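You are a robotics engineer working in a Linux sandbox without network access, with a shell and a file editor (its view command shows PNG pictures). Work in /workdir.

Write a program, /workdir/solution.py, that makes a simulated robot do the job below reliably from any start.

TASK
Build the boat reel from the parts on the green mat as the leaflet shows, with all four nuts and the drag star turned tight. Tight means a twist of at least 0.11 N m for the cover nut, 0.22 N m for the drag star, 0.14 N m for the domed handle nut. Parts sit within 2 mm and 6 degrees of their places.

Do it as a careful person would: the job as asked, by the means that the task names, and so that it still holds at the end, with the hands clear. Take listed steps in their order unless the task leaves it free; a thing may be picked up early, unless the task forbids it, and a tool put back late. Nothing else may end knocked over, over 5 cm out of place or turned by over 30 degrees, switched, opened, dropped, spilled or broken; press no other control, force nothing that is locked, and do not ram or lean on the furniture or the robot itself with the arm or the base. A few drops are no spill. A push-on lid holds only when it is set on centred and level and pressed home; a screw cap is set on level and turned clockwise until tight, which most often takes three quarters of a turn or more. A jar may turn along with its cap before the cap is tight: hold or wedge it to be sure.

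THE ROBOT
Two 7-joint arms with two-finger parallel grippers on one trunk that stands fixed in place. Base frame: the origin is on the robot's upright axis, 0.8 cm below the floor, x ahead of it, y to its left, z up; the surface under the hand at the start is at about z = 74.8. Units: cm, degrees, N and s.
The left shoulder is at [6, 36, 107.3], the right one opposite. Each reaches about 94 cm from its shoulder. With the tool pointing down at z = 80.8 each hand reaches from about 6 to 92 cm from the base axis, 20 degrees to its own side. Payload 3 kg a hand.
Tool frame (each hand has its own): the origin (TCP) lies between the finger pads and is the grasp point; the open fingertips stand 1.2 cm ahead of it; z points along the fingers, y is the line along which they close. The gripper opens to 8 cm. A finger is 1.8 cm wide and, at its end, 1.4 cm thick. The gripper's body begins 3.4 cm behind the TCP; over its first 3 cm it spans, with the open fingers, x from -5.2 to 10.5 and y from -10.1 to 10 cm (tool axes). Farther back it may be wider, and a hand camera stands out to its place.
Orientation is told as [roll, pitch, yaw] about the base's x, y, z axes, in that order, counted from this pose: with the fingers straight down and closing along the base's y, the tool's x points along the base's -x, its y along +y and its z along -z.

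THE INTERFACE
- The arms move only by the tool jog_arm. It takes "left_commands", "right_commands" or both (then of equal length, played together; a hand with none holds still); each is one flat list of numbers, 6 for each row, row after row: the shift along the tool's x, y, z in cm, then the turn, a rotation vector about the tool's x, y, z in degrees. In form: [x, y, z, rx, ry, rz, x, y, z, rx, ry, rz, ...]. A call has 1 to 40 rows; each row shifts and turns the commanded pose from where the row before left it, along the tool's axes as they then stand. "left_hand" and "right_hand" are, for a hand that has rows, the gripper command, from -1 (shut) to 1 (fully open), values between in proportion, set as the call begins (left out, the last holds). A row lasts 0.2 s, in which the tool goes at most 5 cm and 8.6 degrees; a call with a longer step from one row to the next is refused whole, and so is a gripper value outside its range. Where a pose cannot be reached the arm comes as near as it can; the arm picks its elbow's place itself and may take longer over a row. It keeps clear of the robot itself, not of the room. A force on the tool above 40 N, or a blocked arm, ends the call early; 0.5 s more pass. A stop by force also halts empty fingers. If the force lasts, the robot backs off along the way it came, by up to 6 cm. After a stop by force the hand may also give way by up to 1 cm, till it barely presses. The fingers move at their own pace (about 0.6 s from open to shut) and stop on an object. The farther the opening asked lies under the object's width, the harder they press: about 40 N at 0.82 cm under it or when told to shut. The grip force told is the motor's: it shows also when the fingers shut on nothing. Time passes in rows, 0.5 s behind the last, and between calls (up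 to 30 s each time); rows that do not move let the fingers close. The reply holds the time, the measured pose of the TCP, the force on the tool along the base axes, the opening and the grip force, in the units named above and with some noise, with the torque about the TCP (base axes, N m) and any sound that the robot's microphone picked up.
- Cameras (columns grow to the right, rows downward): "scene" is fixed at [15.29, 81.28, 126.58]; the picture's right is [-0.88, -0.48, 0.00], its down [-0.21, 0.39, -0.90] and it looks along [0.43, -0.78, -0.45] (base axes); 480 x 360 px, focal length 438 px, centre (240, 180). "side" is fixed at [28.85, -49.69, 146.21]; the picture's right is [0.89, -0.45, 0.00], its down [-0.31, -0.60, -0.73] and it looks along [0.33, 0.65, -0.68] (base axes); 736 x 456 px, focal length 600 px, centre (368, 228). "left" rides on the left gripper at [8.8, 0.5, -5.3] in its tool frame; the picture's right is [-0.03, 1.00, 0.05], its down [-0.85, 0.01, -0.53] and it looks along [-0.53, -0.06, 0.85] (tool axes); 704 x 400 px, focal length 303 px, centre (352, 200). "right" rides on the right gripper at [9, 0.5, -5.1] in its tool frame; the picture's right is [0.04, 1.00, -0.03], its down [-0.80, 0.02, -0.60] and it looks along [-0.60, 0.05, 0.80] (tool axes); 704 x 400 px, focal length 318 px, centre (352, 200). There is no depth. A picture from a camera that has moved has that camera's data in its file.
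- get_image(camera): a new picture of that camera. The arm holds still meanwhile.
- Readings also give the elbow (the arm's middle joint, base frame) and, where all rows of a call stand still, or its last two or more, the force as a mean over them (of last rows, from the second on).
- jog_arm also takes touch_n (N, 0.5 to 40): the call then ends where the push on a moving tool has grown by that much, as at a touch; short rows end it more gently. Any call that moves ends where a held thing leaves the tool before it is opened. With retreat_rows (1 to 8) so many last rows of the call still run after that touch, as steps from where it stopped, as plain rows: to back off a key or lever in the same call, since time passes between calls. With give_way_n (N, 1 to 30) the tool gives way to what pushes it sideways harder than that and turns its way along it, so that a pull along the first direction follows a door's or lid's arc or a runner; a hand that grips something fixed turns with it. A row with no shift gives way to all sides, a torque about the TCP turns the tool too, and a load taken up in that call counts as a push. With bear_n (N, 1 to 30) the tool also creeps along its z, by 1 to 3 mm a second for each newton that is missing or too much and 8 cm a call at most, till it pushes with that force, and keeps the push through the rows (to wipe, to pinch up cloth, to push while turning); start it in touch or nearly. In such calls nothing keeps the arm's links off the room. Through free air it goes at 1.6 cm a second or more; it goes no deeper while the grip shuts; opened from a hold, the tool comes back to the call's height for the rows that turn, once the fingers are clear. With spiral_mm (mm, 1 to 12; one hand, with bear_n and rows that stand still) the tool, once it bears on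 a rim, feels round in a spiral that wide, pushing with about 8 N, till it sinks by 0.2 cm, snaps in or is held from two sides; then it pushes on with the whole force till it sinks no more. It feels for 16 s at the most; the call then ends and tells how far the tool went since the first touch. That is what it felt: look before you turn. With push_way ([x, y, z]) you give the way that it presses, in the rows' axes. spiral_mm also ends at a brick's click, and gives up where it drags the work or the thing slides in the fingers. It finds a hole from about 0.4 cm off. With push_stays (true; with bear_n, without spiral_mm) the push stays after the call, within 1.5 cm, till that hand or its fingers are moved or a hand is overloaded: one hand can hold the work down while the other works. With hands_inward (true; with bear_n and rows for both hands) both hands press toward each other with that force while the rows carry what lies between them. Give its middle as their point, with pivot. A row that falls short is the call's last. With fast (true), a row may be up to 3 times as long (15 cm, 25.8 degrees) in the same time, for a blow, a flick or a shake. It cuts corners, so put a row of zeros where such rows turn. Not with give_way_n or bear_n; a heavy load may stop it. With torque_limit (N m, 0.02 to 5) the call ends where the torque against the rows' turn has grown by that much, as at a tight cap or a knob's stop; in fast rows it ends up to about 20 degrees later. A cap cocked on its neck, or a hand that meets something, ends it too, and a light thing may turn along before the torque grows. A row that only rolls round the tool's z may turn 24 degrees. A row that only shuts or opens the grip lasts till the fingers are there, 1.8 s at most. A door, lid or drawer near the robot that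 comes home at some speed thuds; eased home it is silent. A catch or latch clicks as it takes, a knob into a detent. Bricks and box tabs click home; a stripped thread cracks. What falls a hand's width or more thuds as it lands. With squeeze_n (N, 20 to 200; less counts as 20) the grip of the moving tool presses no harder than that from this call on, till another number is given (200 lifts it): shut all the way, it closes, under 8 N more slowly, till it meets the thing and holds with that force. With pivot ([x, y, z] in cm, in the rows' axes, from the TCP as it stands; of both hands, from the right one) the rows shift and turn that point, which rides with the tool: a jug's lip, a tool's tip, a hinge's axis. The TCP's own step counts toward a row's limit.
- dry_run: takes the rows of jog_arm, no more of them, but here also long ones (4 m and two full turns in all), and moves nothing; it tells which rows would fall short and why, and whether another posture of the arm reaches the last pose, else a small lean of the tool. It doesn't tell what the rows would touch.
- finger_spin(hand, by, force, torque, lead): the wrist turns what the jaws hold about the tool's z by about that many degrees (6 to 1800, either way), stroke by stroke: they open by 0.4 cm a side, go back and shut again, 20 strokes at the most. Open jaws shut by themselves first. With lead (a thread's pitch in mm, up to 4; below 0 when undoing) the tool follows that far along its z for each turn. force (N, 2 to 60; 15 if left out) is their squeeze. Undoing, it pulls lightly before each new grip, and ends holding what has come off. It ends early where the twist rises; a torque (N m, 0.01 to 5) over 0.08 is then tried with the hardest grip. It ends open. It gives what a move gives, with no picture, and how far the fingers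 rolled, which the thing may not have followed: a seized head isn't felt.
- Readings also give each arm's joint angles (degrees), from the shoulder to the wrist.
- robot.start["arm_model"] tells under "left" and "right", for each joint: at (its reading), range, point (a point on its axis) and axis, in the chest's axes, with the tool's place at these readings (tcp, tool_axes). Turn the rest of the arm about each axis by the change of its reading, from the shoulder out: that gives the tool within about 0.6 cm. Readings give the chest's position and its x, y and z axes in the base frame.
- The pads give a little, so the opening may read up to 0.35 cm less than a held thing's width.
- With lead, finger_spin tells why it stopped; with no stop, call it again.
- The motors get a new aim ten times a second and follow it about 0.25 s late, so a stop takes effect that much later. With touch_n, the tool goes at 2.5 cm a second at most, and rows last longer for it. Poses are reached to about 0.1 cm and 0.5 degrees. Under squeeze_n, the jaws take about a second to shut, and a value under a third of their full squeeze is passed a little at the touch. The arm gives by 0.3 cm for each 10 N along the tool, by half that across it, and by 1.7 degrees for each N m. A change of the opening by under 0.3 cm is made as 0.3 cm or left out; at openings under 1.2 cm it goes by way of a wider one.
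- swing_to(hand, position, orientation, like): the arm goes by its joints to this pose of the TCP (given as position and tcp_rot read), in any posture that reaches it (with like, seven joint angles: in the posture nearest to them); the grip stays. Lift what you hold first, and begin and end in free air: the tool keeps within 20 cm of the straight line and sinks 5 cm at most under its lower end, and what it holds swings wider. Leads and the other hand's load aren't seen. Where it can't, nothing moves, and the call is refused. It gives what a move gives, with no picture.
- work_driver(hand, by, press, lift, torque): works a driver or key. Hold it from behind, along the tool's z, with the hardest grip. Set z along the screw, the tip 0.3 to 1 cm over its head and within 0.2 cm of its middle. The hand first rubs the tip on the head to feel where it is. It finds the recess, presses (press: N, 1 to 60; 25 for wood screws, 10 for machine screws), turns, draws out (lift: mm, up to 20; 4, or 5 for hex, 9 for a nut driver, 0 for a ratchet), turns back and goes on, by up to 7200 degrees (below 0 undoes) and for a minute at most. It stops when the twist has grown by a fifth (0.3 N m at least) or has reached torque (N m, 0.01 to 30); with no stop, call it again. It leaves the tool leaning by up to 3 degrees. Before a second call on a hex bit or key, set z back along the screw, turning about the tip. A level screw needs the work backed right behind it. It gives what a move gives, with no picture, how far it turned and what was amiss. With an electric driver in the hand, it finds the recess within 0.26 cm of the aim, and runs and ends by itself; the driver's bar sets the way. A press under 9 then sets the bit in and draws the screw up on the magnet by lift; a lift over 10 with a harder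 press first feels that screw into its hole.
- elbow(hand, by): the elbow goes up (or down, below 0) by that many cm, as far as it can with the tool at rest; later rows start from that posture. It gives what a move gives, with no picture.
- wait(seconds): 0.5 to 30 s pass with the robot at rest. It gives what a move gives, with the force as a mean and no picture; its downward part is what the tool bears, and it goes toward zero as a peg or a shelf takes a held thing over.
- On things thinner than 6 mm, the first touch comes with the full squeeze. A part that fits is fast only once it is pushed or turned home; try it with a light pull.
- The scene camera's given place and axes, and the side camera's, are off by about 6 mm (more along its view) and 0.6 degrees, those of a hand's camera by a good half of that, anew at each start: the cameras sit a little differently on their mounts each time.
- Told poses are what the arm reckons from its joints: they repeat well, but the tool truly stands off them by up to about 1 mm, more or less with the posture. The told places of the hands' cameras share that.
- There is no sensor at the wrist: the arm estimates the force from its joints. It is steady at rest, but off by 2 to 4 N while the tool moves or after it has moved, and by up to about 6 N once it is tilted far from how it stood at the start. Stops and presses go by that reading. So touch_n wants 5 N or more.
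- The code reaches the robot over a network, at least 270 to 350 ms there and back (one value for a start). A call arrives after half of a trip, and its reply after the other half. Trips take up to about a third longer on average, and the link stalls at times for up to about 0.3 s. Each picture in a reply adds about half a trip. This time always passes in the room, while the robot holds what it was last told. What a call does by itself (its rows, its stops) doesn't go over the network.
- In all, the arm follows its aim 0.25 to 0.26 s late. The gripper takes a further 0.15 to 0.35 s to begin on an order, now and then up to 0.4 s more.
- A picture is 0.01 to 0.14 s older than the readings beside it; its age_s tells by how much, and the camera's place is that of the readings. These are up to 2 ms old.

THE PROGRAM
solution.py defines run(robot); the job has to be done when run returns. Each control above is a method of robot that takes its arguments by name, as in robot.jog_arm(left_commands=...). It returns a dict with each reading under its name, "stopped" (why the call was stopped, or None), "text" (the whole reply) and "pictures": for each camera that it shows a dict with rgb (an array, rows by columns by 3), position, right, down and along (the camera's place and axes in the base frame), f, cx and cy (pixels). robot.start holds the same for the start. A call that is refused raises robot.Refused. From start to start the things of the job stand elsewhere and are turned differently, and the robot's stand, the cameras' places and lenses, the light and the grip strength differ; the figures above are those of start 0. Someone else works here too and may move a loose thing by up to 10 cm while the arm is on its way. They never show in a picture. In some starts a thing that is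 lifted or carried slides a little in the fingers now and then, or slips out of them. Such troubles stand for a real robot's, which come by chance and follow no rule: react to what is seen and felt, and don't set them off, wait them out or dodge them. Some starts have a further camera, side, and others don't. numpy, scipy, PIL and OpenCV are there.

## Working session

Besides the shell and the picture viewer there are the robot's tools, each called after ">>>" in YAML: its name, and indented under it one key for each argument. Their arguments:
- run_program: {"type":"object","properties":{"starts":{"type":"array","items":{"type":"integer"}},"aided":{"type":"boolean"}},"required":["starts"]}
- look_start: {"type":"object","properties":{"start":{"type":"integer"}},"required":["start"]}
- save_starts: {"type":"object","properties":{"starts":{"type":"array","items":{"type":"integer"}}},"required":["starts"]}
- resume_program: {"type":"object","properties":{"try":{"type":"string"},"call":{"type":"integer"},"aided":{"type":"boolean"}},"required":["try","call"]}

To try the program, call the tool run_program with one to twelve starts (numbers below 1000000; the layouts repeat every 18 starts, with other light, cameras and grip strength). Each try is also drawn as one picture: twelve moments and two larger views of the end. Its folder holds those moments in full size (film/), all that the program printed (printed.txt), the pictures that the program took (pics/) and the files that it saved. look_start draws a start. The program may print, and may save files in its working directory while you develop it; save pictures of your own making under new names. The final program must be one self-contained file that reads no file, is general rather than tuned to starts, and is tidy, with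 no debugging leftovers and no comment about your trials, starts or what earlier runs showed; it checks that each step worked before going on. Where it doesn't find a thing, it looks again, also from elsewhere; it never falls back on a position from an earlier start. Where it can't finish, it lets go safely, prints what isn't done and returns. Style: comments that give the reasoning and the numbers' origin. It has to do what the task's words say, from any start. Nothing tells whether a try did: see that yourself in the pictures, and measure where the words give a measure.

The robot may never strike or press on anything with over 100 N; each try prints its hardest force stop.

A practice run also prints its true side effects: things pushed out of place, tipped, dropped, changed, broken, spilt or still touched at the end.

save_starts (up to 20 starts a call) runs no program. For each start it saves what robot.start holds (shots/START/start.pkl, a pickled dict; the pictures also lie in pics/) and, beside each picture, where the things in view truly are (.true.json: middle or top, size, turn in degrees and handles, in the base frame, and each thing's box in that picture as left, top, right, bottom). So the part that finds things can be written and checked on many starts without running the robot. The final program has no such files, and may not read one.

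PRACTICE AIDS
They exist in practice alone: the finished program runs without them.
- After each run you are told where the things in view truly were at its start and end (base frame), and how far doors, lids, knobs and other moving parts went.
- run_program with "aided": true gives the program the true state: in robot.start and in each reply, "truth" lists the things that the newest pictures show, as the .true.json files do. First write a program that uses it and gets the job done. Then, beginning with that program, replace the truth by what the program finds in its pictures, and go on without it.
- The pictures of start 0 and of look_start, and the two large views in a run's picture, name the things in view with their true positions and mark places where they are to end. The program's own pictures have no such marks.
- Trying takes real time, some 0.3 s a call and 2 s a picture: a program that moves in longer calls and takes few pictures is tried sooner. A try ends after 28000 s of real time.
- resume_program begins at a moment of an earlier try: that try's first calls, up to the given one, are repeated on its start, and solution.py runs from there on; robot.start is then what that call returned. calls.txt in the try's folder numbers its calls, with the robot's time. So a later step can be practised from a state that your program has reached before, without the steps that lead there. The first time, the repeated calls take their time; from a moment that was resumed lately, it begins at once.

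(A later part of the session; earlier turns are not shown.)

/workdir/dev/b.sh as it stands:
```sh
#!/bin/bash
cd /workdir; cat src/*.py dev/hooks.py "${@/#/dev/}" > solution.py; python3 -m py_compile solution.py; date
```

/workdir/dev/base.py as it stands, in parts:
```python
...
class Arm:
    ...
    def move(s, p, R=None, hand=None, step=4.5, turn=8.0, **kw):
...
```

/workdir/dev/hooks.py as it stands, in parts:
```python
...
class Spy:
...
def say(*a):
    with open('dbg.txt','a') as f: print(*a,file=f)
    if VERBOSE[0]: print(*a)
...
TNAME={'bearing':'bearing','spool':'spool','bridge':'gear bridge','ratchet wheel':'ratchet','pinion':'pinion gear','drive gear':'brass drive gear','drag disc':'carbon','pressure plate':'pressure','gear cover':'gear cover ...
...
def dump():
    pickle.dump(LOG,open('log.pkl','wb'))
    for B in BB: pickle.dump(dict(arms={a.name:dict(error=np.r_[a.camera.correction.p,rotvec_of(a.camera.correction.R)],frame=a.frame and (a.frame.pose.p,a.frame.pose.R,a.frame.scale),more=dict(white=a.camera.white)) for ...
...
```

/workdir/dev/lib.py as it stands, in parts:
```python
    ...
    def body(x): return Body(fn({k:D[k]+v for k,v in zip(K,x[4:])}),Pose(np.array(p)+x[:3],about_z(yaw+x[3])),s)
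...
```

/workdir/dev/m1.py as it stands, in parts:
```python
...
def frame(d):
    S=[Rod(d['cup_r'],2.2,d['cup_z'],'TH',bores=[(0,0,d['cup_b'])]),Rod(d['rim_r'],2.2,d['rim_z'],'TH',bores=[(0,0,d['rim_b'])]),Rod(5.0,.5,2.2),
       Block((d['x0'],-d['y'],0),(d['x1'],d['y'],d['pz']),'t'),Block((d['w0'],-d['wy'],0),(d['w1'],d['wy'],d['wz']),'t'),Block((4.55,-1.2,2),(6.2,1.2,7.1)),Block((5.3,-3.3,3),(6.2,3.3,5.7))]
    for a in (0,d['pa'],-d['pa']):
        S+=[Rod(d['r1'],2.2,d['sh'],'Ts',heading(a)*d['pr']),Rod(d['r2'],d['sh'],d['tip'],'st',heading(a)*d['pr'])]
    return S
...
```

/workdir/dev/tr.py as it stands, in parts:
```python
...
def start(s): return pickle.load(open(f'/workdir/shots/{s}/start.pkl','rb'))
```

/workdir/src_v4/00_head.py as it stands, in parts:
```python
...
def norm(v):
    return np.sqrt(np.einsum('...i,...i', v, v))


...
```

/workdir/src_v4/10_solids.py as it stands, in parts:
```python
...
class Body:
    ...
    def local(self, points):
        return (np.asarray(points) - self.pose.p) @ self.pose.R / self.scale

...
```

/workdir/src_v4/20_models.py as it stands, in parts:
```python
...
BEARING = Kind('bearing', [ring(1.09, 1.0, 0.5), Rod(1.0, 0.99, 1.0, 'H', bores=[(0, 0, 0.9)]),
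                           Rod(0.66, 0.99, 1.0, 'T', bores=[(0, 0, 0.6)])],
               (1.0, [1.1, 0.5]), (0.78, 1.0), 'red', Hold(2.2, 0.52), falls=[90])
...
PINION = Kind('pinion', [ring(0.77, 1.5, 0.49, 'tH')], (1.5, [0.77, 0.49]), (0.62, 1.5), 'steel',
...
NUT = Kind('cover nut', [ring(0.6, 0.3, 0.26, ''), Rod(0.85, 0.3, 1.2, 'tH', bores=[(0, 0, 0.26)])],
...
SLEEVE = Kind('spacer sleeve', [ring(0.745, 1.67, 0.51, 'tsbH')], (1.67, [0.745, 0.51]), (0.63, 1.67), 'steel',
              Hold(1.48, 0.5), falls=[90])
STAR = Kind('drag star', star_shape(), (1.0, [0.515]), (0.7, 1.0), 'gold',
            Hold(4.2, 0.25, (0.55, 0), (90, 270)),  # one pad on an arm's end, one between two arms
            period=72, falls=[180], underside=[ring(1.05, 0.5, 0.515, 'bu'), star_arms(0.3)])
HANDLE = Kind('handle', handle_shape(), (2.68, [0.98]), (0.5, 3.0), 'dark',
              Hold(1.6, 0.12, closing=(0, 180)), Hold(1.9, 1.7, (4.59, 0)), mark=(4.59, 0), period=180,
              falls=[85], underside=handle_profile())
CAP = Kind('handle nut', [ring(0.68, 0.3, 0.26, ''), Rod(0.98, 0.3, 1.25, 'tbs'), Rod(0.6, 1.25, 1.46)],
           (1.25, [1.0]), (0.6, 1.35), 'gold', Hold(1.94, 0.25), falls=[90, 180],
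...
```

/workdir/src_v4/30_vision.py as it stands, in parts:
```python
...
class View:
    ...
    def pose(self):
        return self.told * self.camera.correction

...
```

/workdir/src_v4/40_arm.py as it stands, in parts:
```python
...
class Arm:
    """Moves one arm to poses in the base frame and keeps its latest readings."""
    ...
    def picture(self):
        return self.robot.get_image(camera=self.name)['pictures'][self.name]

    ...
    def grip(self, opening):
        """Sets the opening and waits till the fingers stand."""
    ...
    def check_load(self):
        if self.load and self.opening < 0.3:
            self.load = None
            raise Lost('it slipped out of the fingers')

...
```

```bash
cd /workdir && cat src/50_bench.py src/35_search.py
```

```text
# ---------------------------------------------------------------- the bench

class Bench:
    """What is known to stand on the table, and moves that keep clear of it."""

    def __init__(self, robot):
        self.robot = robot
        self.arms = [Arm(robot, 'left'), Arm(robot, 'right')]
        self.active = None
        self.frame = None
        self.ground = None
        self.first_views = []  # the pictures that the cameras were calibrated from
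        self.leaflets = []
        self.boards = []
        self.parts = kit()
        self.fallen = set()  # the kinds of which a part has slipped from the fingers
        self.misses = []  # places where a part was thought to be, and was not
        self.move = None  # the Move under way

    @property
    def level(self):
        return self.frame.pose.p[2]

    def other(self, arm):
        return self.arms[arm is self.arms[0]]

    def bodies(self, but=()):
        return [self.frame, *self.leaflets, *(p.body for p in self.parts if p.body and p not in but)]

    def gap(self, points, but=()):
        """The least distance from the points to anything known on the table."""
        return min(body.gap(points) for body in self.bodies(but) + self.boards)

    def wrist_gap(self, arm, tool):
        """The room round the arm's last link, and under the wrist, which comes low when the hand points away from
        the robot. That is taken for a slab, 10 cm thick and 22 cm wide, that reaches 12 cm back from joint 6."""
        wrist = arm.posture(tool)[0]
        ahead = unit(wrist - arm.shoulder)
        aside = unit(np.cross(UP, ahead))
        points = np.vstack([body.skin for body in self.bodies() if body not in self.leaflets])
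        flange = min(solid.distance(tool.inverse()(points[points[:, 2] > self.level + 2.5])).min() for solid in FLANGE)
        points = (points - wrist) @ np.array([ahead, aside, np.cross(ahead, aside)]).T
        slab = min(norm(points - np.clip(points, (-12, -6, 0), (0, 6, 0))).min(), wrist[2] - self.level - BOARD.bound.z1) - 5
        return min(flange + 0.5, slab)

    def is_free(self, arm, tool, margin):
        """Whether the hand can pass this pose at speed."""
        points = tool(np.vstack([HOUSING[::3], finger_points(arm.opening)[::4], *([arm.load.skin] if arm.load else [])]))
        if self.ground:
            # A loose part may have been moved anywhere on the mat. Off it stand the neighbours' things.
            beyond = self.ground.beyond(points)
            loose = max([BOARD.bound.z1] + [p.kind.height * p.body.scale for p in self.parts if p.body and not p.done])
            floor = np.where(beyond > 1, np.minimum(11 + beyond, 24), loose)
        else:
            # Nothing on the mat is taller than the frame; the leaflet leans away from 16 cm behind that.
            floor = np.clip((self.frame.local(points)[:, 0] - 16) / math.tan(math.radians(31)), 11.5, 27)
        return ((points[:, 2] - floor).min() > self.level + margin
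                and self.gap(points) > margin and self.wrist_gap(arm, tool) > margin)

    def route(self, arm, goal):
        """The lowest free way to the goal: straight, or up, across and down."""
        start, stops = arm.aim, []
        # A part that slips comes to less harm the lower it is carried, so it is raised only near its goal.
        for rise, share in itertools.product(np.arange(0, goal.p[2] - start.p[2] - 2) if arm.load else (), (1, 0.6, 0.4, 0.2)):
            low = Pose(start.p + share * (goal.p - start.p) * (1, 1, 0) + rise * UP, goal.R)
            if self.is_free(arm, low, 1.6):
                stops.append([start, start.moved(rise * UP), low, low.moved((goal.p - low.p) * UP), goal])
        stops.append([start, goal])
        for z in np.arange(min(start.p[2], goal.p[2]) + 2, self.level + 36, 2.0):
            stops.append([start] + [end.moved(UP * (z - end.p[2])) for end in (start, goal) if z > end.p[2]] + [goal])
        # Where the way would stretch or fold the arm too far, pass a pose in mid reach.
        way = unit(unit((start.p - arm.shoulder) * (1, 1, 0)) + unit((goal.p - arm.shoulder) * (1, 1, 0)))
        roll = (arm.posture(start)[2] + arm.posture(goal)[2]) / 2
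        for height, rise, fall in itertools.product((17, 28), (0, 5, 10, 20), (0, 5, 10, 20)):
            middle = Pose([*(arm.shoulder + 55 * way)[:2], self.level + height], tool_axes(azimuth(way) + arm.side * roll))
            stops.append([start, start.moved(rise * UP), middle, goal.moved(fall * UP), goal])
        for corners in stops:
            legs = [arm.between(a, b) for a, b in zip(corners, corners[1:])]
            if not all(arm.spare(pose) > min(0, arm.spare(start) - 0.1) for leg in legs for pose in leg):
                continue
            # Straight up from the start and down to the goal was checked when these were chosen.
            across = [pose for a, b in zip(corners, corners[1:]) if norm((a.p - b.p)[:2]) + norm(a.R - b.R).sum() > 0.01
                      for pose in [a] + arm.between(a, b, 2.0)]
            if all(self.is_free(arm, pose, 1.6) for pose in across):
                return [pose for leg in legs for pose in leg + leg[-1:]]
        return None

    def travel(self, arm, goal):
        for _ in range(3):
            poses = self.route(arm, goal)
            if poses is None:
                break
            arrived = arm.follow(poses, rest=1)
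            arm.check_load()
            arm.lift_elbow()
            if arrived:
                return
        raise Failed(f'the {arm.name} hand found no way')

    def park(self, arm):
        way = arm.side * 35
        self.travel(arm, Pose([*(arm.shoulder + 42 * heading(way))[:2], self.level + 34], tool_axes(way)))

    def use(self, arm):
        """Parks the other arm out to its own side, and calibrates this one's camera at first use."""
        if arm is not self.active:
            self.park(self.other(arm))
            self.active = arm
        if arm.frame is None:
            self.calibrate(arm)
        for part in self.parts:
            if part.done:
                part.body = part.body.at(arm.frame.pose * self.frame.pose.inverse() * part.body.pose)
        self.frame = arm.frame

    def locate_frame(self):
        """Looks from where the hands start, and if need be from high above the table's middle."""
        level = 74.0  # the surface's told height is 74.8, give or take a centimetre or two
        found = [find_frame(arm.look(), level) for arm in self.arms]
        for x, arm in itertools.product((58, 46, 68), self.arms):
            if max(score for score, _ in found) > 0.5:
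                break
            arm.go(Pose((x, 18 * arm.side, level + 36), tool_axes(0, 20)), rest=1)
            found.append(find_frame(arm.look(), level))
        score, frame = max(found, key=lambda f: f[0])
        if score < 0.5:
            raise Failed('the frame was not found')
        self.frame = frame

    def overhead(self, arm, eyes):
        """Tool poses, all turned alike, that put the camera at these places looking down, or as
        much nearer to the shoulder, or higher, as the reach and the things on the table demand."""
        way, now = azimuth(eyes[0] - arm.shoulder), arm.posture(arm.aim)[2]
        rolls = sorted((-180, -135, -90, -45, 0, 45, 90), key=lambda roll: abs(roll - now) + roll % 180)
        shifts = [0 * UP] + [far * off for far in range(2, 24, 2) for off in (-heading(way), UP - heading(way) / 2)]
        for shift, tilt, roll in itertools.product(shifts, (32, 22, 10), rolls):
            axes = tool_axes(way + arm.side * roll, tilt)
            poses = [Pose(eye + shift - axes @ arm.camera.mount.p, axes) for eye in eyes]
            if all(arm.spare(pose) > 1 and self.is_free(arm, pose, 2.0) for pose in poses) and self.route(arm, poses[0]):
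                return poses
        return []

    def calibrate(self, arm):
        """Takes pictures of the frame from five places, each with another opening of the fingers."""
        ahead = unit((self.frame.pose.p - arm.shoulder) * (1, 1, 0))
        axes = np.array([ahead, np.cross(UP, ahead), UP])
        eyes = self.frame.pose.p + np.array([(0, 0, 36), (-2, 10, 27), (4, 0, 26), (-2, -10, 27), (-5, 0, 24)]) @ axes
        views = []
        for pose, opening in zip(self.overhead(arm, eyes), (0.5, 2.0, 4.0, 6.0, 8.0)):
            self.travel(arm, pose)
            arm.grip(opening)
            views.append(arm.look())
        if not views:
            raise Failed(f'the {arm.name} camera cannot be brought over the frame')
        self.frame = arm.frame = calibrated(arm.camera, views, self.frame)
        balance(arm.camera, views, arm.frame)
        self.first_views += views

    def look_down(self, eyes):
        """Pictures from above these places, each taken by the arm whose shoulder is nearer."""
        views = []
        for arm in sorted(self.arms, key=lambda arm: arm is not self.active):
            for eye in eyes:
                if arm is min(self.arms, key=lambda arm: norm(eye - arm.shoulder)):
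                    self.use(arm)
                    for pose in self.overhead(arm, [eye]):
                        self.travel(arm, pose)
                        views.append(arm.look())
        return views

    def survey(self):
        """Pictures of the whole mat, from a ring of places round the frame."""
        self.use(self.active or self.arms[0])
        ring = [(10, 0), (10, 22), (-3, 22), (-16, 22), (-16, 0), (-16, -22), (-3, -22), (10, -22)]
        views = self.look_down([self.frame.pose([x, y, 26]) for x, y in ring])
        if self.other(self.active).frame is None:
            self.use(self.other(self.active))
        return views


def refine(body, views, others=(), rise=0.0, lean=0.0, spin=0.0, swivel=0.0, grow=0.0, reaches=(3, 2, 1.5), riders=()):
    """Fits the body to the views. It may always shift sideways; rise (cm), lean, spin about its axis and swivel about
    the vertical (degrees) and grow (share of its size) say how far it may change in those ways. Riders move with it."""
    spread = np.array([1.0, 1.0, rise, lean, lean, spin, swivel, grow])
    free = spread > 0

    def changed(x):
        y = np.zeros(8)
        y[free] = x
        R = about_z(y[6]) @ body.pose.R @ turn(y[3:6])
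        return Body(body.shape, Pose(body.pose.p + y[:3], R), body.scale * (1 + y[7]))

    def scene(x):
        trial = changed(x)
        group = [trial] + [rider.at(trial.pose * body.pose.inverse() * rider.pose) for rider in riders]
        return [(view, one, [*others, *(rest for rest in group if rest is not one)]) for view in views for one in group]

    return changed(adjust(scene, spread[free], reaches)[0])


def grid(reach, step, heights=(0,)):
    """Shifts on a level square grid."""
    line = np.arange(-int(reach / step), int(reach / step) + 1) * step
    return np.array(list(itertools.product(line, line, heights)))


def raster(corner, size, cell):
    """The points of a level square as rows and columns."""
    x, y = np.meshgrid(np.arange(0, size, cell), np.arange(0, size, cell))
    return np.dstack([x, y, np.zeros_like(x)]) + corner


def scan(bodies, views, shifts, others=(), blur=1.0):
    """Tries each of the bodies at each shift; returns the best match and the body so placed."""
    best = (-np.inf, bodies[0])
    for body in bodies:
        total, count = np.zeros(len(shifts)), 5
        for view in views:
            rows = body.edges(view, others)
            rows = rows[::len(rows) * len(shifts) // 200000 + 1]
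            uv = view.project(body.point(rows[:, :3])[None] + shifts[:, None])
            total += (view.agreement(uv, view.trace(body, rows)[1], blur) * sample(view.clear, uv)).sum(1)
            count += len(rows)
        if total.max() / count > best[0]:
            best = (total.max() / count, body.at(body.pose.moved(shifts[total.argmax()])))
    return best


class Plan:
    """A view redrawn as seen from straight above. Level circles at any height are circles in it."""

    def __init__(self, view, level, middle, half, cell):
        self.view, self.eye, self.level, self.cell = view, view.pose.p, level, cell
        self.corner = np.array([middle[0] - half, middle[1] - half, level])
        points = raster(self.corner, 2 * half, cell)
        field = edge_field(sample(view.smooth, view.project(points)), 0.6, 0.03)
        self.field = cv2.split(field * view.shows(points)[..., None])

    def circles(self, z, radii, least, most=12):
        """(score, middle) of the places where concentric circles of these radii lie at height z."""
        grown = (self.eye[2] - self.level) / (self.eye[2] - z)
        radii = np.array(radii) * grown / self.cell
        n = int(radii.max()) + 2
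        y, x = np.mgrid[-n:n + 1, -n:n + 1]
        rings = [np.maximum(0, 1 - abs(np.hypot(x, y) - r)) for r in radii]
        kernel, angle = np.mean([r / r.sum() for r in rings], axis=0), 2 * np.arctan2(y, x)
        score = (cv2.filter2D(self.field[0], -1, kernel * np.cos(angle), borderType=cv2.BORDER_CONSTANT)
                 + cv2.filter2D(self.field[1], -1, kernel * np.sin(angle), borderType=cv2.BORDER_CONSTANT))
        peaks = (score >= cv2.dilate(score, np.ones((9, 9)))) & (score > least)
        found = [(score[y, x], self.eye + (self.corner + (x * self.cell, y * self.cell, 0) - self.eye) / grown)
                 for y, x in np.argwhere(peaks)]
        return sorted(found, key=lambda f: -f[0])[:most]


def find_frame(view, level):
    """The reel's frame in one view, as (match, body). Its size stands in for the unknown height."""
    plan = Plan(view, level + 2.4, (65, view.pose.p[1] / 3), 45, 0.15)
    seeds = [(score, middle, scale) for scale in np.arange(0.88, 1.1, 0.02)
             for score, middle in plan.circles(level + 2.4, np.array([5.17, 4.84]) * scale, 0.15, 2)]
    best = (0.0, None)
    for _, middle, scale in sorted(seeds, key=lambda seed: -seed[0])[:6]:
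        turned = [Body(FRAME, Pose(middle - 2.4 * scale * UP, about_z(yaw)), scale) for yaw in range(0, 360, 5)]
        body = refine(scan(turned, [view], grid(0, 1))[1], [view], spin=5, grow=0.03)
        best = max(best, (match(body, [view]), body), key=lambda b: b[0])
    return best


def calibrated(camera, views, rough):
    """Sets the camera's correction and returns the frame. The hand's known shifts between the views give
    the frame's size and the camera's turn; the fingers in the pictures give the camera's place."""
    def scene(x):
        camera.correction = Pose(x[:3], turn(x[3:6]))
        frame = Body(FRAME, Pose(rough.pose.p + x[6:9], about_z(rough.pose.yaw + x[9])), rough.scale + x[10])
        return [(view, frame, ()) for view in views] + fingers

    # The told camera pose is too far off for one edge search, so each thing is first found alone.
    camera.correction = Pose()
    fingers = [(view.with_fingers(), Body(pad_seams(view.opening), view.tool), ()) for view in views]
    shifts = grid(1.2, 0.06, np.arange(-1.2, 1.21, 0.06)) @ views[0].tool.R.T
    shift = shifts[sum(contrasts(view, seams, shifts) for view, seams, _ in fingers).argmax()]
    marks = [np.array([(*post, z) for post in POSTS for z in (2.4, 9)])] * len(views)
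    marks += [np.array([(0, y, 0) for y in (-4, 4)])] * len(views)
    alone = [refine(scan([rough], [view], grid(2.0, 0.2, np.arange(-2, 2.1, 0.5)), blur=1.5)[1], [view],
                    rise=1, lean=1, spin=3, grow=0.03, reaches=(5, 3, 2, 1.5)) for view in views]
    alone += [seams.at(seams.pose.moved(shift)) for _, seams, _ in fingers]
    seen = [view.project(body.point(points)) for view, body, points in zip(views * 2, alone, marks)]
    spread = np.array([0.4] * 3 + [0.5] * 3 + [1, 1, 1, 2, 0.04])

    def misfit(x):
        return np.concatenate([(view.project(body.point(points)) - uv).ravel()
                               for (view, body, _), points, uv in zip(scene(x), marks, seen)] + [x / spread])

    guess = optimize.least_squares(misfit, np.zeros(11), loss='soft_l1').x
    return scene(adjust(scene, spread, (2.5, 1.5, 1.5), guess)[0])[0][1]


def contrasts(view, body, shifts):
    """For each shift of the body, how large a step in brightness, of the right sign, its edges have."""
    rows, image, total = body.edges(view)[::2], np.log(view.smooth + 25), np.zeros(len(shifts))
    for row, normal in zip(rows, view.trace(body, rows)[1]):
        uv = view.project(body.point(row[:3]) + shifts)
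        rise = sample(image, uv + 1.5 * normal) - sample(image, uv - 1.5 * normal)
        total += np.clip((rise * row[6] if row[6] else abs(rise)).mean(1), -0.4, 0.4) * sample(view.clear, uv)
    return total
```

```bash
cd /workdir && cat src/37_finding.py; sed -n '/^class Hold/,$p' src/20_models.py
```

```text
# ---------------------------------------------------------------- finding things on the table

def balance(camera, views, frame):
    """Sets the camera's white from the stand's grey base and the mat round it."""
    base = frame.point([(x, y, 0.52) for x in np.arange(-5, 7, 0.5) for y in (-5.6, 5.6)])
    mat = frame.pose([heading(angle) * r for angle in range(0, 360, 6) for r in (10, 12, 14)])
    camera.white = np.zeros(3)
    grey, green = (np.median(np.vstack([view.tints(view.visible(points, [frame])) for view in views]), axis=0)
                   for points in (base, mat))
    camera.white = np.array([*grey[:2], green[2]])


class Ground:
    """A map of the table: where the bare green mat was seen, how far each place is off the mat, and
    what has changed since the first survey."""
    CELL, HALF = 0.25, 55

    def __init__(self, frame, views):
        self.corner, self.level = frame.pose.p[:2] - self.HALF, frame.pose.p[2]
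        self.points = raster([*self.corner, self.level], 2 * self.HALF, self.CELL)
        self.green = np.zeros(self.points.shape[:2], np.float32)
        self.changed = np.zeros_like(self.green)
        self.before = [(view.pose.p, self.shades(view)) for view in views]
        self.update(views)
        mat = np.argwhere((self.room > 0.6) & (norm(self.points - frame.pose.p) < 42))[:, ::-1].astype(np.int32)
        if len(mat) * self.CELL ** 2 < 300:
            raise Failed('the green mat was not found')
        corners = np.rint(cv2.boxPoints(cv2.minAreaRect(mat))).astype(np.int32)
        inside = cv2.fillConvexPoly(np.zeros(self.green.shape, np.uint8), corners, 1)
        off_mat = ndimage.distance_transform_edt(1 - inside) - ndimage.distance_transform_edt(inside)
        self.off_mat = (off_mat * self.CELL).astype(np.float32)

    def update(self, views):
        """Each place gets the share of the views that see it green; those from straight above count most."""
        total, green = np.full_like(self.green, 1e-3), self.green * 1e-3
        for view in views:
            weight = view.shows(self.points) * np.exp(-(norm(self.points[..., :2] - view.pose.p[:2]) / 13) ** 2)
            total += weight
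            green += weight * (view.unlike(self.points, 'mat') < 3)
        self.green = green / total
        self.room = (ndimage.distance_transform_edt(self.green > 0.4) * self.CELL).astype(np.float32)

    def shades(self, view):
        """How bright each place is against the 6 cm round it, which leaves out the exposure and most shadows."""
        grey = sample(view.smooth, view.project(self.points)).mean(2)
        shades = np.log((grey + 15) / (cv2.medianBlur(np.rint(grey).astype(np.uint8), 25) + 15.0))
        return np.where(view.shows(self.points), shades, np.nan).astype(np.float16)

    def compare(self, views):
        """Notes where the views differ from the first ones that were taken from the same places."""
        total, changed = np.full_like(self.green, 0.5), np.zeros_like(self.green)
        for view, (eye, before) in itertools.product(views, self.before):
            if norm(view.pose.p - eye) < 2:
                now, shifts = self.shades(view), itertools.product((-1, 0, 1), repeat=2)  # they may lie a cell apart
                steps = np.array([now - np.roll(before, shift, (0, 1)) for shift in shifts], np.float32)
                step = np.maximum(steps.min(0), -steps.max(0))
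                total += np.isfinite(step)
                changed += step > 0.06
        self.changed = changed / total * (self.off_mat < 25)

    def has_changed(self, point):
        return sample(self.changed, ((point + grid(1, 0.25))[:, :2] - self.corner) / self.CELL).mean() > 0.1

    def beyond(self, points):
        """How far the points are outside the mat's edge; below 0 on it."""
        return sample(self.off_mat, (points[..., :2] - self.corner) / self.CELL)

    def free(self, points):
        """How far the points are from the nearest place that is not bare mat."""
        return sample(self.room, (points[..., :2] - self.corner) / self.CELL)

    def under(self, bodies):
        """Which places lie under these bodies or right beside them."""
        mask = np.zeros(self.green.shape, np.uint8)
        for body in bodies:
            hull = cv2.convexHull(np.rint((body.skin[:, :2] - self.corner) / self.CELL).astype(np.int32))
            cv2.fillConvexPoly(mask, hull, 1)
            cv2.polylines(mask, [hull], True, 1, 3)
        return mask > 0

    def spots(self, radius, known, boards):
        """Places where something of about that size, and not a known body, covers the mat, or has
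        turned up on a board or off the mat; the likeliest first."""
        covered = (1 - self.green) * np.maximum((self.off_mat < 0) & ~self.under(boards), self.changed) * ~self.under(known)
        width = 0.6 * radius / self.CELL
        blob = cv2.GaussianBlur(covered, (0, 0), width) - 1.5 * cv2.GaussianBlur(covered, (0, 0), 2.5 * width)
        peaks = (blob >= cv2.dilate(blob, np.ones((7, 7)))) & (blob > 0.1)
        return self.points[peaks][np.argsort(-blob[peaks])]


def raised_points(views, ground):
    """Marks that stand above the table beside the mat, each placed by two views."""
    sift, found, points = cv2.SIFT_create(600), [], [np.zeros((0, 3))]
    for view in views:
        keys, looks = sift.detectAndCompute(cv2.cvtColor(view.rgb, cv2.COLOR_RGB2GRAY), view.clear)
        if len(keys) > 2:
            found.append((view.pose.p, view.rays([key.pt for key in keys]), looks))
    for (a, rays_a, looks_a), (b, rays_b, looks_b) in itertools.combinations(found, 2):
        pairs = [(m.queryIdx, m.trainIdx) for m, second in cv2.BFMatcher().knnMatch(looks_a, looks_b, k=2)
                 if m.distance < 0.75 * second.distance]
        if pairs:
            u, v = rays_a[[i for i, _ in pairs]], rays_b[[j for _, j in pairs]]
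            across = np.cross(u, v)
            depth = (np.cross(b - a, v) * across).sum(1) / np.maximum(norm(across), 1e-6) ** 2
            meet = (norm(across) > 0.15) & (abs(unit(across) @ (b - a)) < 0.3) & (depth > 8) & (depth < 60)
            points.append((a + u * depth[:, None])[meet])
    points = np.unique(np.round(np.vstack(points), 1), axis=0)
    return points[(points[:, 2] > ground.level + 1.5) & (ground.beyond(points) > 0)]


def find_leaflets(views, ground):
    """The leaflets are printed boards, 31 cm tall, that lean back by 31 degrees: planes through many marks."""
    points, boards = raised_points(views, ground), []
    while len(points) >= 15:
        planes = []
        for yaw in range(-45, 46):
            axes = about_z(yaw) @ turn([0, 31, 0])
            depths = np.sort(points @ axes[:, 0])
            counts = np.searchsorted(depths, depths + 0.6) - np.arange(len(depths))
            planes.append((counts.max(), yaw, depths[counts.argmax()] + 0.3, axes))
        count, _, depth, axes = max(planes)
        if count < 15:
            break
        local = points @ axes
        low, high = np.percentile(local[abs(local[:, 0] - depth) < 0.3], [2, 98], axis=0)
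        foot = axes @ (depth, 0, (ground.level - depth * axes[2, 0]) / axes[2, 2])
        board = Body(Shape([Block((0, low[1] - 5, 0), (3, high[1] + 5, 33))]), Pose(foot, axes))  # 5 cm of blank margin
        edge = board.point(spaced((0, low[1], 0), (0, high[1], 0), 1))
        if ground.beyond(edge).min() > -1.5 and min((high - low)[1:]) > 5:
            boards.append(board)
        points = points[abs(local[:, 0] - depth) > 2]
    return boards


def nearest_views(views, points, others, most=3):
    """The nearest views that show nearly all of the points."""
    views = sorted(views, key=lambda view: norm(view.pose.p - points[0]))
    return list(itertools.islice((view for view in views if len(view.visible(points, others)) > 0.7 * len(points)), most))


def find_boards(views, frame, a, b):
    """The board whose pegs are at these two places, as a list of one; empty if there is none."""
    origin = [*(a + b)[:2] / 2, frame.pose.p[2]]
    views = nearest_views(views, np.array([origin, a, b]), [frame]) or views
    boards = [refine(Body(BOARD, Pose(origin, about_z(azimuth(way))), frame.scale), views, [frame], spin=3, reaches=(5, 3, 2))
              for way in (a - b, b - a)]
    debug('boards', [round(match(board, views, [frame]), 2) for board in boards])  #DBG
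    return [board for board in boards if match(board, views, [frame]) > 0.5]


def side_match(body, view, others):
    """Seen from the side, the rims alone would fit any straight edge; so here the edges along the part's
    axis count as much as those across it."""
    uv, normal = view.trace(body, body.edges(view, others))
    across = abs(normal @ unit(view.project(body.point(UP)) - view.project(body.pose.p))) > 0.7
    scores = view.agreement(uv, normal, 1.0)
    return np.mean([scores[some].sum() / (some.sum() + 2) for some in (across, ~across)])


def ribbed(kind, body, view):
    """Near 1 if fine ribs run along the part's axis on the side that faces the camera; near 0 on a plain face."""
    (radius, low, high), eye = kind.ribs, body.local(view.pose.p)
    side = body.point([[heading(azimuth(eye) + angle) * radius + z * UP for angle in range(-48, 49, 4)]
                       for z in np.linspace(low + 0.15, high - 0.15, 7)])
    ripple = np.tanh(np.diff(sample(view.rgb, view.project(side)).mean(2), 2, axis=1) / 6)
    return (ripple.mean(0) ** 2).mean() / ((ripple ** 2).mean() + 0.1) * view.shows(side).mean()


def likeness(kind, body, views, others):
    """How well the body's edges and colour fit: about 0.8 where the part is, under 0.4 elsewhere."""
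    sideways = 30 < body.pose.tilt < 150
    edges = np.mean([side_match(body, view, others) for view in views]) if sideways else match(body, views, others)
    if kind.ribs and 80 < body.pose.tilt < 100:  # the ribs blur its rims
        edges += 0.4 * np.mean([ribbed(kind, body, view) for view in views]) - 0.05
    if body.shape is kind.fallen:  # its sides are darker than its top, and mirror the mat; the bearing's are steel
        colour = 'gold' if kind.colour == 'gold' else 'steel'
        unlike = np.concatenate([view.unlike(view.visible(body.skin, others), colour, [2, 2, 9]) for view in views])
    else:
        unlike = np.concatenate([view.unlike(view.visible(body.point(kind.paint), [body, *others]), kind.colour)
                                 for view in views])
    off_colour = np.percentile(unlike, 35) if len(unlike) > 5 else 0
    sharpness = 0.7 if kind is RATCHET else 1.0  # its teeth are too fine for the pixels
    return edges / sharpness - np.clip(0.08 * (off_colour - 2.5), 0, 0.5)


def evidence(kind, body, views, others):
    """How much of the pictures' edges the part explains in this pose, less what it wrongly foretells. Unlike
    the likeness, this tells whether a nut stands on its foot or on its head."""
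    whole, total = Body(kind.fallen, body.pose, body.scale), 0.0
    for view in views:
        own = refine(whole, [view], others, reaches=(1.5,))
        total += (view.agreement(*view.trace(own, own.edges(view, others)), 0.6) - 0.25).sum()
        if kind.ribs and 80 < body.pose.tilt < 100:
            total += 30 * ribbed(kind, own, view)
    return total


def toothed(body, view):
    """Near 1 if 14 teeth show round the top's rim: this tells the pinion from the sleeve and the nuts."""
    rim = body.point([heading(angle) * 0.79 + body.shape.bound.z1 * UP for angle in np.arange(112) * 360 / 112])
    waves = abs(np.fft.rfft(view.tints(rim)[:, 2])) ** 2
    return waves[14] / waves[8:21].sum()


def fitted(kind, body, views, others, rise, lean, **options):
    """Fits a loose part to the views. On its side it has one tilt to rest at, and can only swivel."""
    if body.shape is kind.fallen and body.pose.tilt < 150:
        return refine(body, views, others, rise, swivel=10, **options)
    return refine(body, views, others, rise, lean, kind.spin, **options)


def examined(kind, body, views, others, lean):
    """(likeness, body) after a fit to the views."""
    body = fitted(kind, body, views, others, 0.3, lean)
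    # Each posture of the arm puts its view up to a millimetre off.
    alone = [refine(body, [view], others, reaches=(2, 1.5)) for view in views]
    score = np.mean([likeness(kind, own, [view], others) - max(0, norm(own.pose.p - body.pose.p) - 0.1)
                     for own, view in zip(alone, views)]) - 0.1 * (len(views) < 2)
    if kind in (PINION, SLEEVE, NUT) and body.shape is kind.shape:
        teeth = max(toothed(own, view) for own, view in zip(alone, views))
        score -= np.clip((0.5 - teeth) * (1 if kind is PINION else -1), 0, 0.3)
    return score, body


def level_finds(kind, feet, plans, frame, others):
    """(likeness, body) for the places where the part may stand level, its foot at one of these heights."""
    scale, seeds, finds = frame.scale, [], []
    for plan, foot in itertools.product(plans, feet):
        for score, mark in plan.circles(frame.pose.p[2] + (foot + kind.mark[2]) * scale, np.array(kind.radii) * scale, 0.2):
            if np.percentile(plan.view.unlike(mark + (kind.paint - kind.mark) * scale, kind.colour), 35) < 4:
                seeds.append((score, mark))
    seeds.sort(key=lambda seed: -seed[0])
    turns = kind.turns() + [R @ about_z(180) for R in kind.turns() if kind is HANDLE]
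    while seeds and len(finds) < 14:
        mark = seeds[0][1]
        seeds = [seed for seed in seeds if norm(seed[1] - mark) > 0.7]
        views = nearest_views([plan.view for plan in plans], mark + (kind.paint - kind.mark) * scale, [frame])
        if views:
            bodies = [Body(kind.shape, Pose(mark - R @ kind.mark * scale, R), scale) for R in turns]
            finds.append(examined(kind, scan(bodies, views, grid(0.3, 0.1))[1], views, others, 3))
            if finds[-1][0] > 0.6:  # the seeds for other heights of the same thing lie close by
                seeds = [seed for seed in seeds if norm(seed[1] - mark) > 1.5]
    return finds


def tilted_finds(kind, spot, views, frame, others):
    """(likeness, body) of the part near the spot: standing or leaning, and in each of its fallen poses."""
    views, finds = nearest_views(views, spot + grid(1, 1, [1]), [frame, *others], 4), []
    wide = kind.radius > 1.2  # a small part does not stay leaning on another
    poses = [(kind.shape, (0, 20, 40) if wide else [0])] + [(kind.fallen, [tilt]) for tilt in kind.falls]
    for shape, tilts in poses if views else ():
        bodies = []
        for tilt in tilts:
            ways = np.linspace(0, 360, int(1 + (24 + 4 * kind.radius) * math.sin(math.radians(tilt))), endpoint=False)
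            for way, spin in itertools.product(ways, kind.turns(min(30, (kind.period or 6) / 6, 70 / kind.radius))):
                body = Body(shape, Pose(R=about_z(way) @ turn([tilt, 0, 0]) @ spin), frame.scale)
                if not 80 < tilt < 100 or abs(body.pose.R[2, 0]) < 0.01:  # on its side, the handle lies along the table
                    bodies.append(body.at(body.pose.moved(spot - (*body.middle[:2], body.skin[:, 2].min()))))
        reach, lean = 0.7 + 0.5 * kind.radius, 10 if wide else 0
        body = scan(bodies, views, grid(reach, reach / 9, (0, 0.5, 1.1)), others, 1.5)[1]
        rough = [fitted(kind, body, views, others, 0.3, lean, reaches=(5, 4))]
        if tilts == [90] and 180 in kind.falls:  # a nut on its side looks much the same from both ends
            rough.append(rough[0].at(about(rough[0].point([0, 0, 0.76]), 180 * UP) * rough[0].pose))
        finds += [examined(kind, body, views, others, lean) for body in rough]
    return finds


class Hold:
    """A way to grip a part: its width there, the fingertips' height over its foot, the grip's middle, the tool's
    yaws against the part if not all will do, and how much deeper the tips go by feel, round a thin part."""

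    def __init__(self, width, tips, at=(0, 0), closing=None, sink=0.0):
        self.width, self.tips, self.at, self.closing, self.sink = width, tips, at, closing, sink


class Kind:
    """A sort of part.

    rims: (height, radii) of the circles that it is first recognised by; `mark` is their middle.
    paint: (radius, height) of a ring on its top, whose colour tells it from others.
    holds: the first is for fitting it; the others only do for moving it about the mat.
    period: degrees after which it looks the same; None if it is round.
    falls: the tilts at which it can come to rest once it has fallen over. A ring that is alike at both
        ends has no head to stand on.
    underside: the edges that show only then, if they are not just the rims of its cylinders.
    ribs: (radius, lower and upper height) of a knurl or of teeth round its side.
    """

    def __init__(self, name, solids, rims, paint, colour, *holds, mark=(0, 0), period=None,
                 falls=(), underside=(), ribs=None):
        self.name, self.shape, self.colour, self.period, self.falls = name, Shape(solids), colour, period, falls
        self.mark, self.radii = np.array([*mark, rims[0]]), rims[1]
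        self.paint = circle_edge(*mark, paint[1] + 0.01, paint[0])[:, :3]
        self.holds, self.radius, self.height = holds, self.shape.bound.r, float(self.shape.bound.z1)
        self.ribs = ribs
        self.fallen = Shape([*solids, *underside] if underside else [
            Rod(s.r, s.z0, s.z1, 'tbs' + 'h' * (s.z1 == self.height) + 'u' * (s.z0 == 0), s.at, s.bores)
            if s.z1 - s.z0 > 0.25 or s.z0 == 0 else s for s in solids])

    @property
    def flat(self):
        """Whether it cannot rest on its side, but has a wrong way up."""
        return self.falls == [180]

    @property
    def spin(self):
        """How far a fit may turn it about its axis."""
        return 5.0 if self.period else 0.0

    def turns(self, step=3):
        """The turns about its axis in which it looks different."""
        return [about_z(yaw) for yaw in np.arange(0, self.period or 1, step)]


def ring(r, height, bore, show='TsH'):
    return Rod(r, 0, height, show, bores=[(0, 0, bore)])


def ratchet_teeth(z):
    return outline([heading(30 * k + a) * r for k in range(12) for r, a in ((1.53, 0), (1.3, 2.8))], z)


def star_arms(z):
    return outline([heading(72 * k) * r + heading(72 * k + 90) * w
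                    for k in range(5) for r, w in ((0.65, -0.47), (2.66, -0.235), (2.66, 0.235))], z)


def star_shape():
    arms = [Rod(w, 0.3, 1.0, '', heading(72 * k) * r) for k in range(5) for r, w in ((1.3, 0.38), (1.9, 0.3), (2.4, 0.24))]
    return [Rod(1.05, 0, 0.5), ring(0.78, 1.0, 0.515, 'H'), star_arms(1.0), *arms]


def handle_shape():
    slot = [(0.42 * math.cos(a), np.clip(0.42 * math.sin(a), -0.29, 0.29)) for a in np.arange(16) * math.pi / 8]
    shape = [Block((-1.04, -0.8, 0), (1.04, 0.8, 0.6), 't'), outline(slot, 0.6, -1), Block((-5, -0.5, 0), (5, 0.5, 0.3))]
    for end in (-1, 1):
        shape += [outline([(end * 1.0, -0.69), (end * 5.06, -0.52), (end * 5.06, 0.52), (end * 1.0, 0.69)], 0.3),
                  Rod(0.6, 0.3, 1.6, '', (end * 4.59, 0)), Rod(0.8, 1.6, 2.6, '', (end * 4.59, 0)),
                  Rod(0.98, 2.6, 2.68, 't', (end * 4.59, 0)), Rod(0.7, 2.68, 3.0, '', (end * 4.59, 0))]
    return shape


def handle_profile():
    """The bar's underside, and the outline of the two cone-shaped knobs."""
    knobs = [[(end * 4.59 + x, 0, z) for x, z in ((-0.6, 1.2), (-0.99, 2.62), (-0.7, 3), (0.7, 3), (0.99, 2.62), (0.6, 1.2))]
             for end in (-1, 1)]
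    bar = [(-5.06, -0.52), (-1, -0.69), (1, -0.69), (5.06, -0.52)]
    return [outline(bar + [(-x, -y) for x, y in bar], 0), Lines([line_edge(a, b) for k in knobs for a, b in zip(k, k[1:])])]


BEARING = Kind('bearing', [ring(1.09, 1.0, 0.5), Rod(1.0, 0.99, 1.0, 'H', bores=[(0, 0, 0.9)]),
                           Rod(0.66, 0.99, 1.0, 'T', bores=[(0, 0, 0.6)])],
               (1.0, [1.1, 0.5]), (0.78, 1.0), 'red', Hold(2.2, 0.52), falls=[90])
SPOOL = Kind('spool', [Rod(0.47, 0, 1.0), Rod(3.57, 1.02, 1.08, 't'), Rod(3.18, 1.1, 4.7, 's'), Rod(3.57, 4.7, 4.76, 't'),
                       Rod(0.71, 4.8, 4.98, 't'), Rod(0.475, 4.98, 7.02, 's'), Rod(0.4, 7.02, 7.1, 't')],
             (4.76, [3.55]), (2.5, 4.8), 'gold', Hold(0.94, 5.3), falls=[90, 142],
             underside=[Rod(0.47, 0, 1.0, 'bs'), Rod(3.57, 1.02, 1.08, 'b'), Rod(3.57, 4.7, 4.76, 'b')])
BRIDGE = Kind('bridge', [Rod(5.13, 0, 0.4, 'tH', bores=[(0, 0, 0.5)] + [(*p, 0.27) for p in POSTS]),
                         Rod(0.47, 0.4, 5.8, 'st', SHAFT), Rod(0.3, 5.8, 6.4, '', SHAFT),
                         Rod(0.24, 6.4, 7.35, 's', SHAFT)],
              (0.4, [5.13, 0.5]), (3.5, 0.4), 'steel', Hold(0.94, 4.0, SHAFT), period=360)
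RATCHET = Kind('ratchet wheel', [ring(1.28, 0.4, 0.5, 'h'), ratchet_teeth(0.4)], (0.4, [1.42]), (0.9, 0.4), 'dark',
               Hold(2.75, 0.3, sink=0.6), period=30, falls=[180], underside=[ring(1.28, 0.4, 0.5, 'u'), ratchet_teeth(0)])
PINION = Kind('pinion', [ring(0.77, 1.5, 0.49, 'tH')], (1.5, [0.77, 0.49]), (0.62, 1.5), 'steel',
              Hold(1.56, 0.7), falls=[90], underside=[ring(0.87, 1.5, 0.49, 'bsu')], ribs=(0.87, 0, 1.5))
GEAR = Kind('drive gear', [ring(1.84, 1.0, 0.5, 'tH')], (1.0, [1.82, 0.5]), (1.2, 1.0), 'gold', Hold(3.54, 0.3))
DISC = Kind('drag disc', [ring(1.59, 0.2, 0.52, 'th')], (0.2, [1.6]), (1.1, 0.2), 'dark', Hold(3.2, 0.3, sink=0.6))
PLATE = Kind('pressure plate', [ring(1.48, 0.18, 0.5, 't'), Rod(0.71, 0.18, 0.86, 'tH', bores=[(0, 0, 0.5)])],
             (0.18, [1.48]), (1.15, 0.18), 'steel', Hold(1.42, 0.3), Hold(2.96, 0.3, sink=0.6), falls=[180])
COVER = Kind('gear cover', [Rod(5.12, 0, 2.6, 'tsh', bores=[(*SHAFT, 0.78)] + [(*p, 0.26) for p in POSTS]),
                            Rod(1.08, 2.6, 3.77, 'Ts')],
             (2.6, [5.12]), (3.6, 2.6), 'blue', Hold(2.16, 2.85), period=360)
NUT = Kind('cover nut', [ring(0.6, 0.3, 0.26, ''), Rod(0.85, 0.3, 1.2, 'tH', bores=[(0, 0, 0.26)])],
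           (1.2, [0.85, 0.26]), (0.56, 1.2), 'steel', Hold(1.66, 0.25), falls=[42, 90, 180], ribs=(0.85, 0.3, 1.2))
SLEEVE = Kind('spacer sleeve', [ring(0.745, 1.67, 0.51, 'tsbH')], (1.67, [0.745, 0.51]), (0.63, 1.67), 'steel',
              Hold(1.48, 0.5), falls=[90])
STAR = Kind('drag star', star_shape(), (1.0, [0.515]), (0.7, 1.0), 'gold',
            Hold(4.2, 0.25, (0.55, 0), (90, 270)),  # one pad on an arm's end, one between two arms
            period=72, falls=[180], underside=[ring(1.05, 0.5, 0.515, 'bu'), star_arms(0.3)])
HANDLE = Kind('handle', handle_shape(), (2.68, [0.98]), (0.5, 3.0), 'dark',
              Hold(1.6, 0.12, closing=(0, 180)), Hold(1.9, 1.7, (4.59, 0)), mark=(4.59, 0), period=180,
              falls=[85], underside=handle_profile())
CAP = Kind('handle nut', [ring(0.68, 0.3, 0.26, ''), Rod(0.98, 0.3, 1.25, 'tbs'), Rod(0.6, 1.25, 1.46)],
           (1.25, [1.0]), (0.6, 1.35), 'gold', Hold(1.94, 0.25), falls=[90, 180],
           underside=[ring(0.68, 0.3, 0.26, 'bsu'), Rod(0.76, 1.25, 1.26, 't')], ribs=(0.98, 0.3, 1.25))


# ---------------------------------------------------------------- the hand
# Cross sections (z, x0, x1, y0, y1) in the tool frame; a finger's y counts from its pad.

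TIP = 1.2  # the fingertips stand this far ahead of the TCP
FINGER_TIP = [(TIP, -0.9, 0.9, 0, 1.3), (-0.6, -0.9, 0.9, 0, 1.35)]
FINGER_NECK = [(-0.6, -1.05, 1.05, 0.7, 1.6), (-2.3, -1.05, 1.05, 1.6, 2.7), (-3.6, -1.05, 1.05, 1.2, 2.7)]
FINGER = np.vstack([tapered_box(FINGER_TIP, 0.35), tapered_box(FINGER_NECK, 0.45)])
FLANGE = [Block((-4.6, -8.5, -16), (4.6, 8.5, -10.5)), Block((-6, -6, -27), (6, 6, -16))]  # the arm's last link
HOUSING = np.vstack([
    tapered_box([(-3.4, -1.5, 1.5, -9.9, 9.9), (-4.3, -1.85, 1.85, -10.2, 10.2)], 0.45),
    tapered_box([(-4.3, -1.85, 1.85, -10.2, 10.2), (-12.6, -2.0, 2.0, -10.4, 10.4)], 0.9),
    tapered_box([(-4.3, -1.9, 1.9, -3.0, 3.0), (-9.4, -3.1, 3.1, -3.0, 3.0)], 0.7),  # it thickens toward the wrist
    tapered_box([(-4.5, -5.2, -2.0, -1.6, 1.6), (-8.2, -5.2, -2.0, -1.6, 1.6)], 0.5),  # box at the back
    tapered_box([(-4.4, 7.7, 11.4, -1.6, 1.6), (-8.0, 7.7, 11.4, -1.6, 1.6)], 0.5),  # camera
    tapered_box([(-6.5, 7.0, 9.0, -0.5, 0.5), (-9.4, 2.5, 5.0, -0.5, 0.5)], 0.5),  # its stalk
    *(solid.surface(2.5) for solid in FLANGE)])
SIGHT = spaced((7.5, 0.4, -4.4), (2.2, 0.1, -0.7), 0.5)  # the camera's line of sight toward the pads


def finger_points(opening):
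    return np.vstack([(FINGER + (0, opening / 2, 0)) * (1, side, 1) for side in (-1, 1)])


def finger_pieces(opening):
    """Corners of convex pieces that cover the two fingers."""
    return [np.array([(x, side * (opening / 2 + y), z) for z, *across in piece
                      for x in across[:2] for y in across[2:]])
            for side in (-1, 1) for piece in (FINGER_TIP, FINGER_NECK)]


def pad_seams(opening):
    """The lines where the black pads meet the light fingers, and the fingers' ends, as the hand's
    own camera sees them."""
    rows = []
    for side in (-1, 1):
        front, back = side * (opening / 2 + 0.94), side * (opening / 2 + 0.8)
        rows += [line_edge((0.87, front, 0.65), (0.87, front, -0.55), side),
                 line_edge((0.75, back, -0.62), (-0.75, back, -0.62), side),
                 line_edge((0.87, side * (opening / 2 + 0.1), 0.93), (0.87, side * (opening / 2 + 1.25), 0.93))]
    return Shape([Lines(rows)])
```

```bash
cd /workdir/dev && cat > real.py <<'E'
# realistic forced drops in the carry to the reel
RNG=[None]; TRIED=set(); _follow=Arm.follow; _line_up=line_up; ARMED=[False]; _mount=mount; STATE={}
CHANCE=lambda k: 0.85 if k in (NUT,CAP,SLEEVE,PINION,BEARING,HANDLE,STAR) else 0.55
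def truth_of(part,arm):
    arm.picture(); B=BB[0]; others=[p.body.middle for p in B.parts if p.kind is part.kind and p is not part and p.body]
    T=[t for t in TRUTH.get('now',[]) if TNAME[part.kind.name] in t['name'] and all(norm(np.array(t['centre'])-o)>.6 for o in others)]
    return '%s t%d'%(np.round(B.frame.local(np.array(T[0]['centre'])),1),T[0]['tilt']) if T else '?'
def follow(arm,poses,rest=0,**o):
    if ARMED[0] and arm.load:
        ARMED[0]=False; poses=list(poses); k=max(1,int(len(poses)*RNG[0].uniform(.1,.9))); part=BB[0].move.part
        _follow(arm,poses[:k]); _follow(arm,poses[k:k+3],opening=min(8,arm.opening+1.2)); arm.grip(0)
        STATE[part]=(NCALL[0],'h%d r%d'%(arm.pose.p[2]-BB[0].level,norm((arm.pose.p-BB[0].frame.pose.p)[:2])),truth_of(part,arm)); say('DROPPED',part.kind.name,*STATE[part])
        arm.check_load(); return False
    return _follow(arm,poses,rest,**o)
Arm.follow=follow
def line_up(B,move):
    if move.part not in TRIED:
        TRIED.add(move.part); ARMED[0]=RNG[0].random()<CHANCE(move.part.kind)
    return _line_up(B,move)
def mount(B,part):
    _mount(B,part)
    if part in STATE: print('==',part.kind.name,*STATE.pop(part),'ok',NCALL[0])
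_run=run; _debug=debug
def debug(w,*a):
    if w=='bench': BB[:]=a
    else: _debug(w,*a)
def run(robot):
    RNG[0]=np.random.default_rng(int(robot.start['pictures']['scene']['rgb'].sum()))
    try: _run(Spy(robot))
    finally:
        dump()
        for p,s in STATE.items(): print('== NOT RECOVERED',p.kind.name,*s)
E
./b.sh real.py
```

```text
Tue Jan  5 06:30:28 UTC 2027
```

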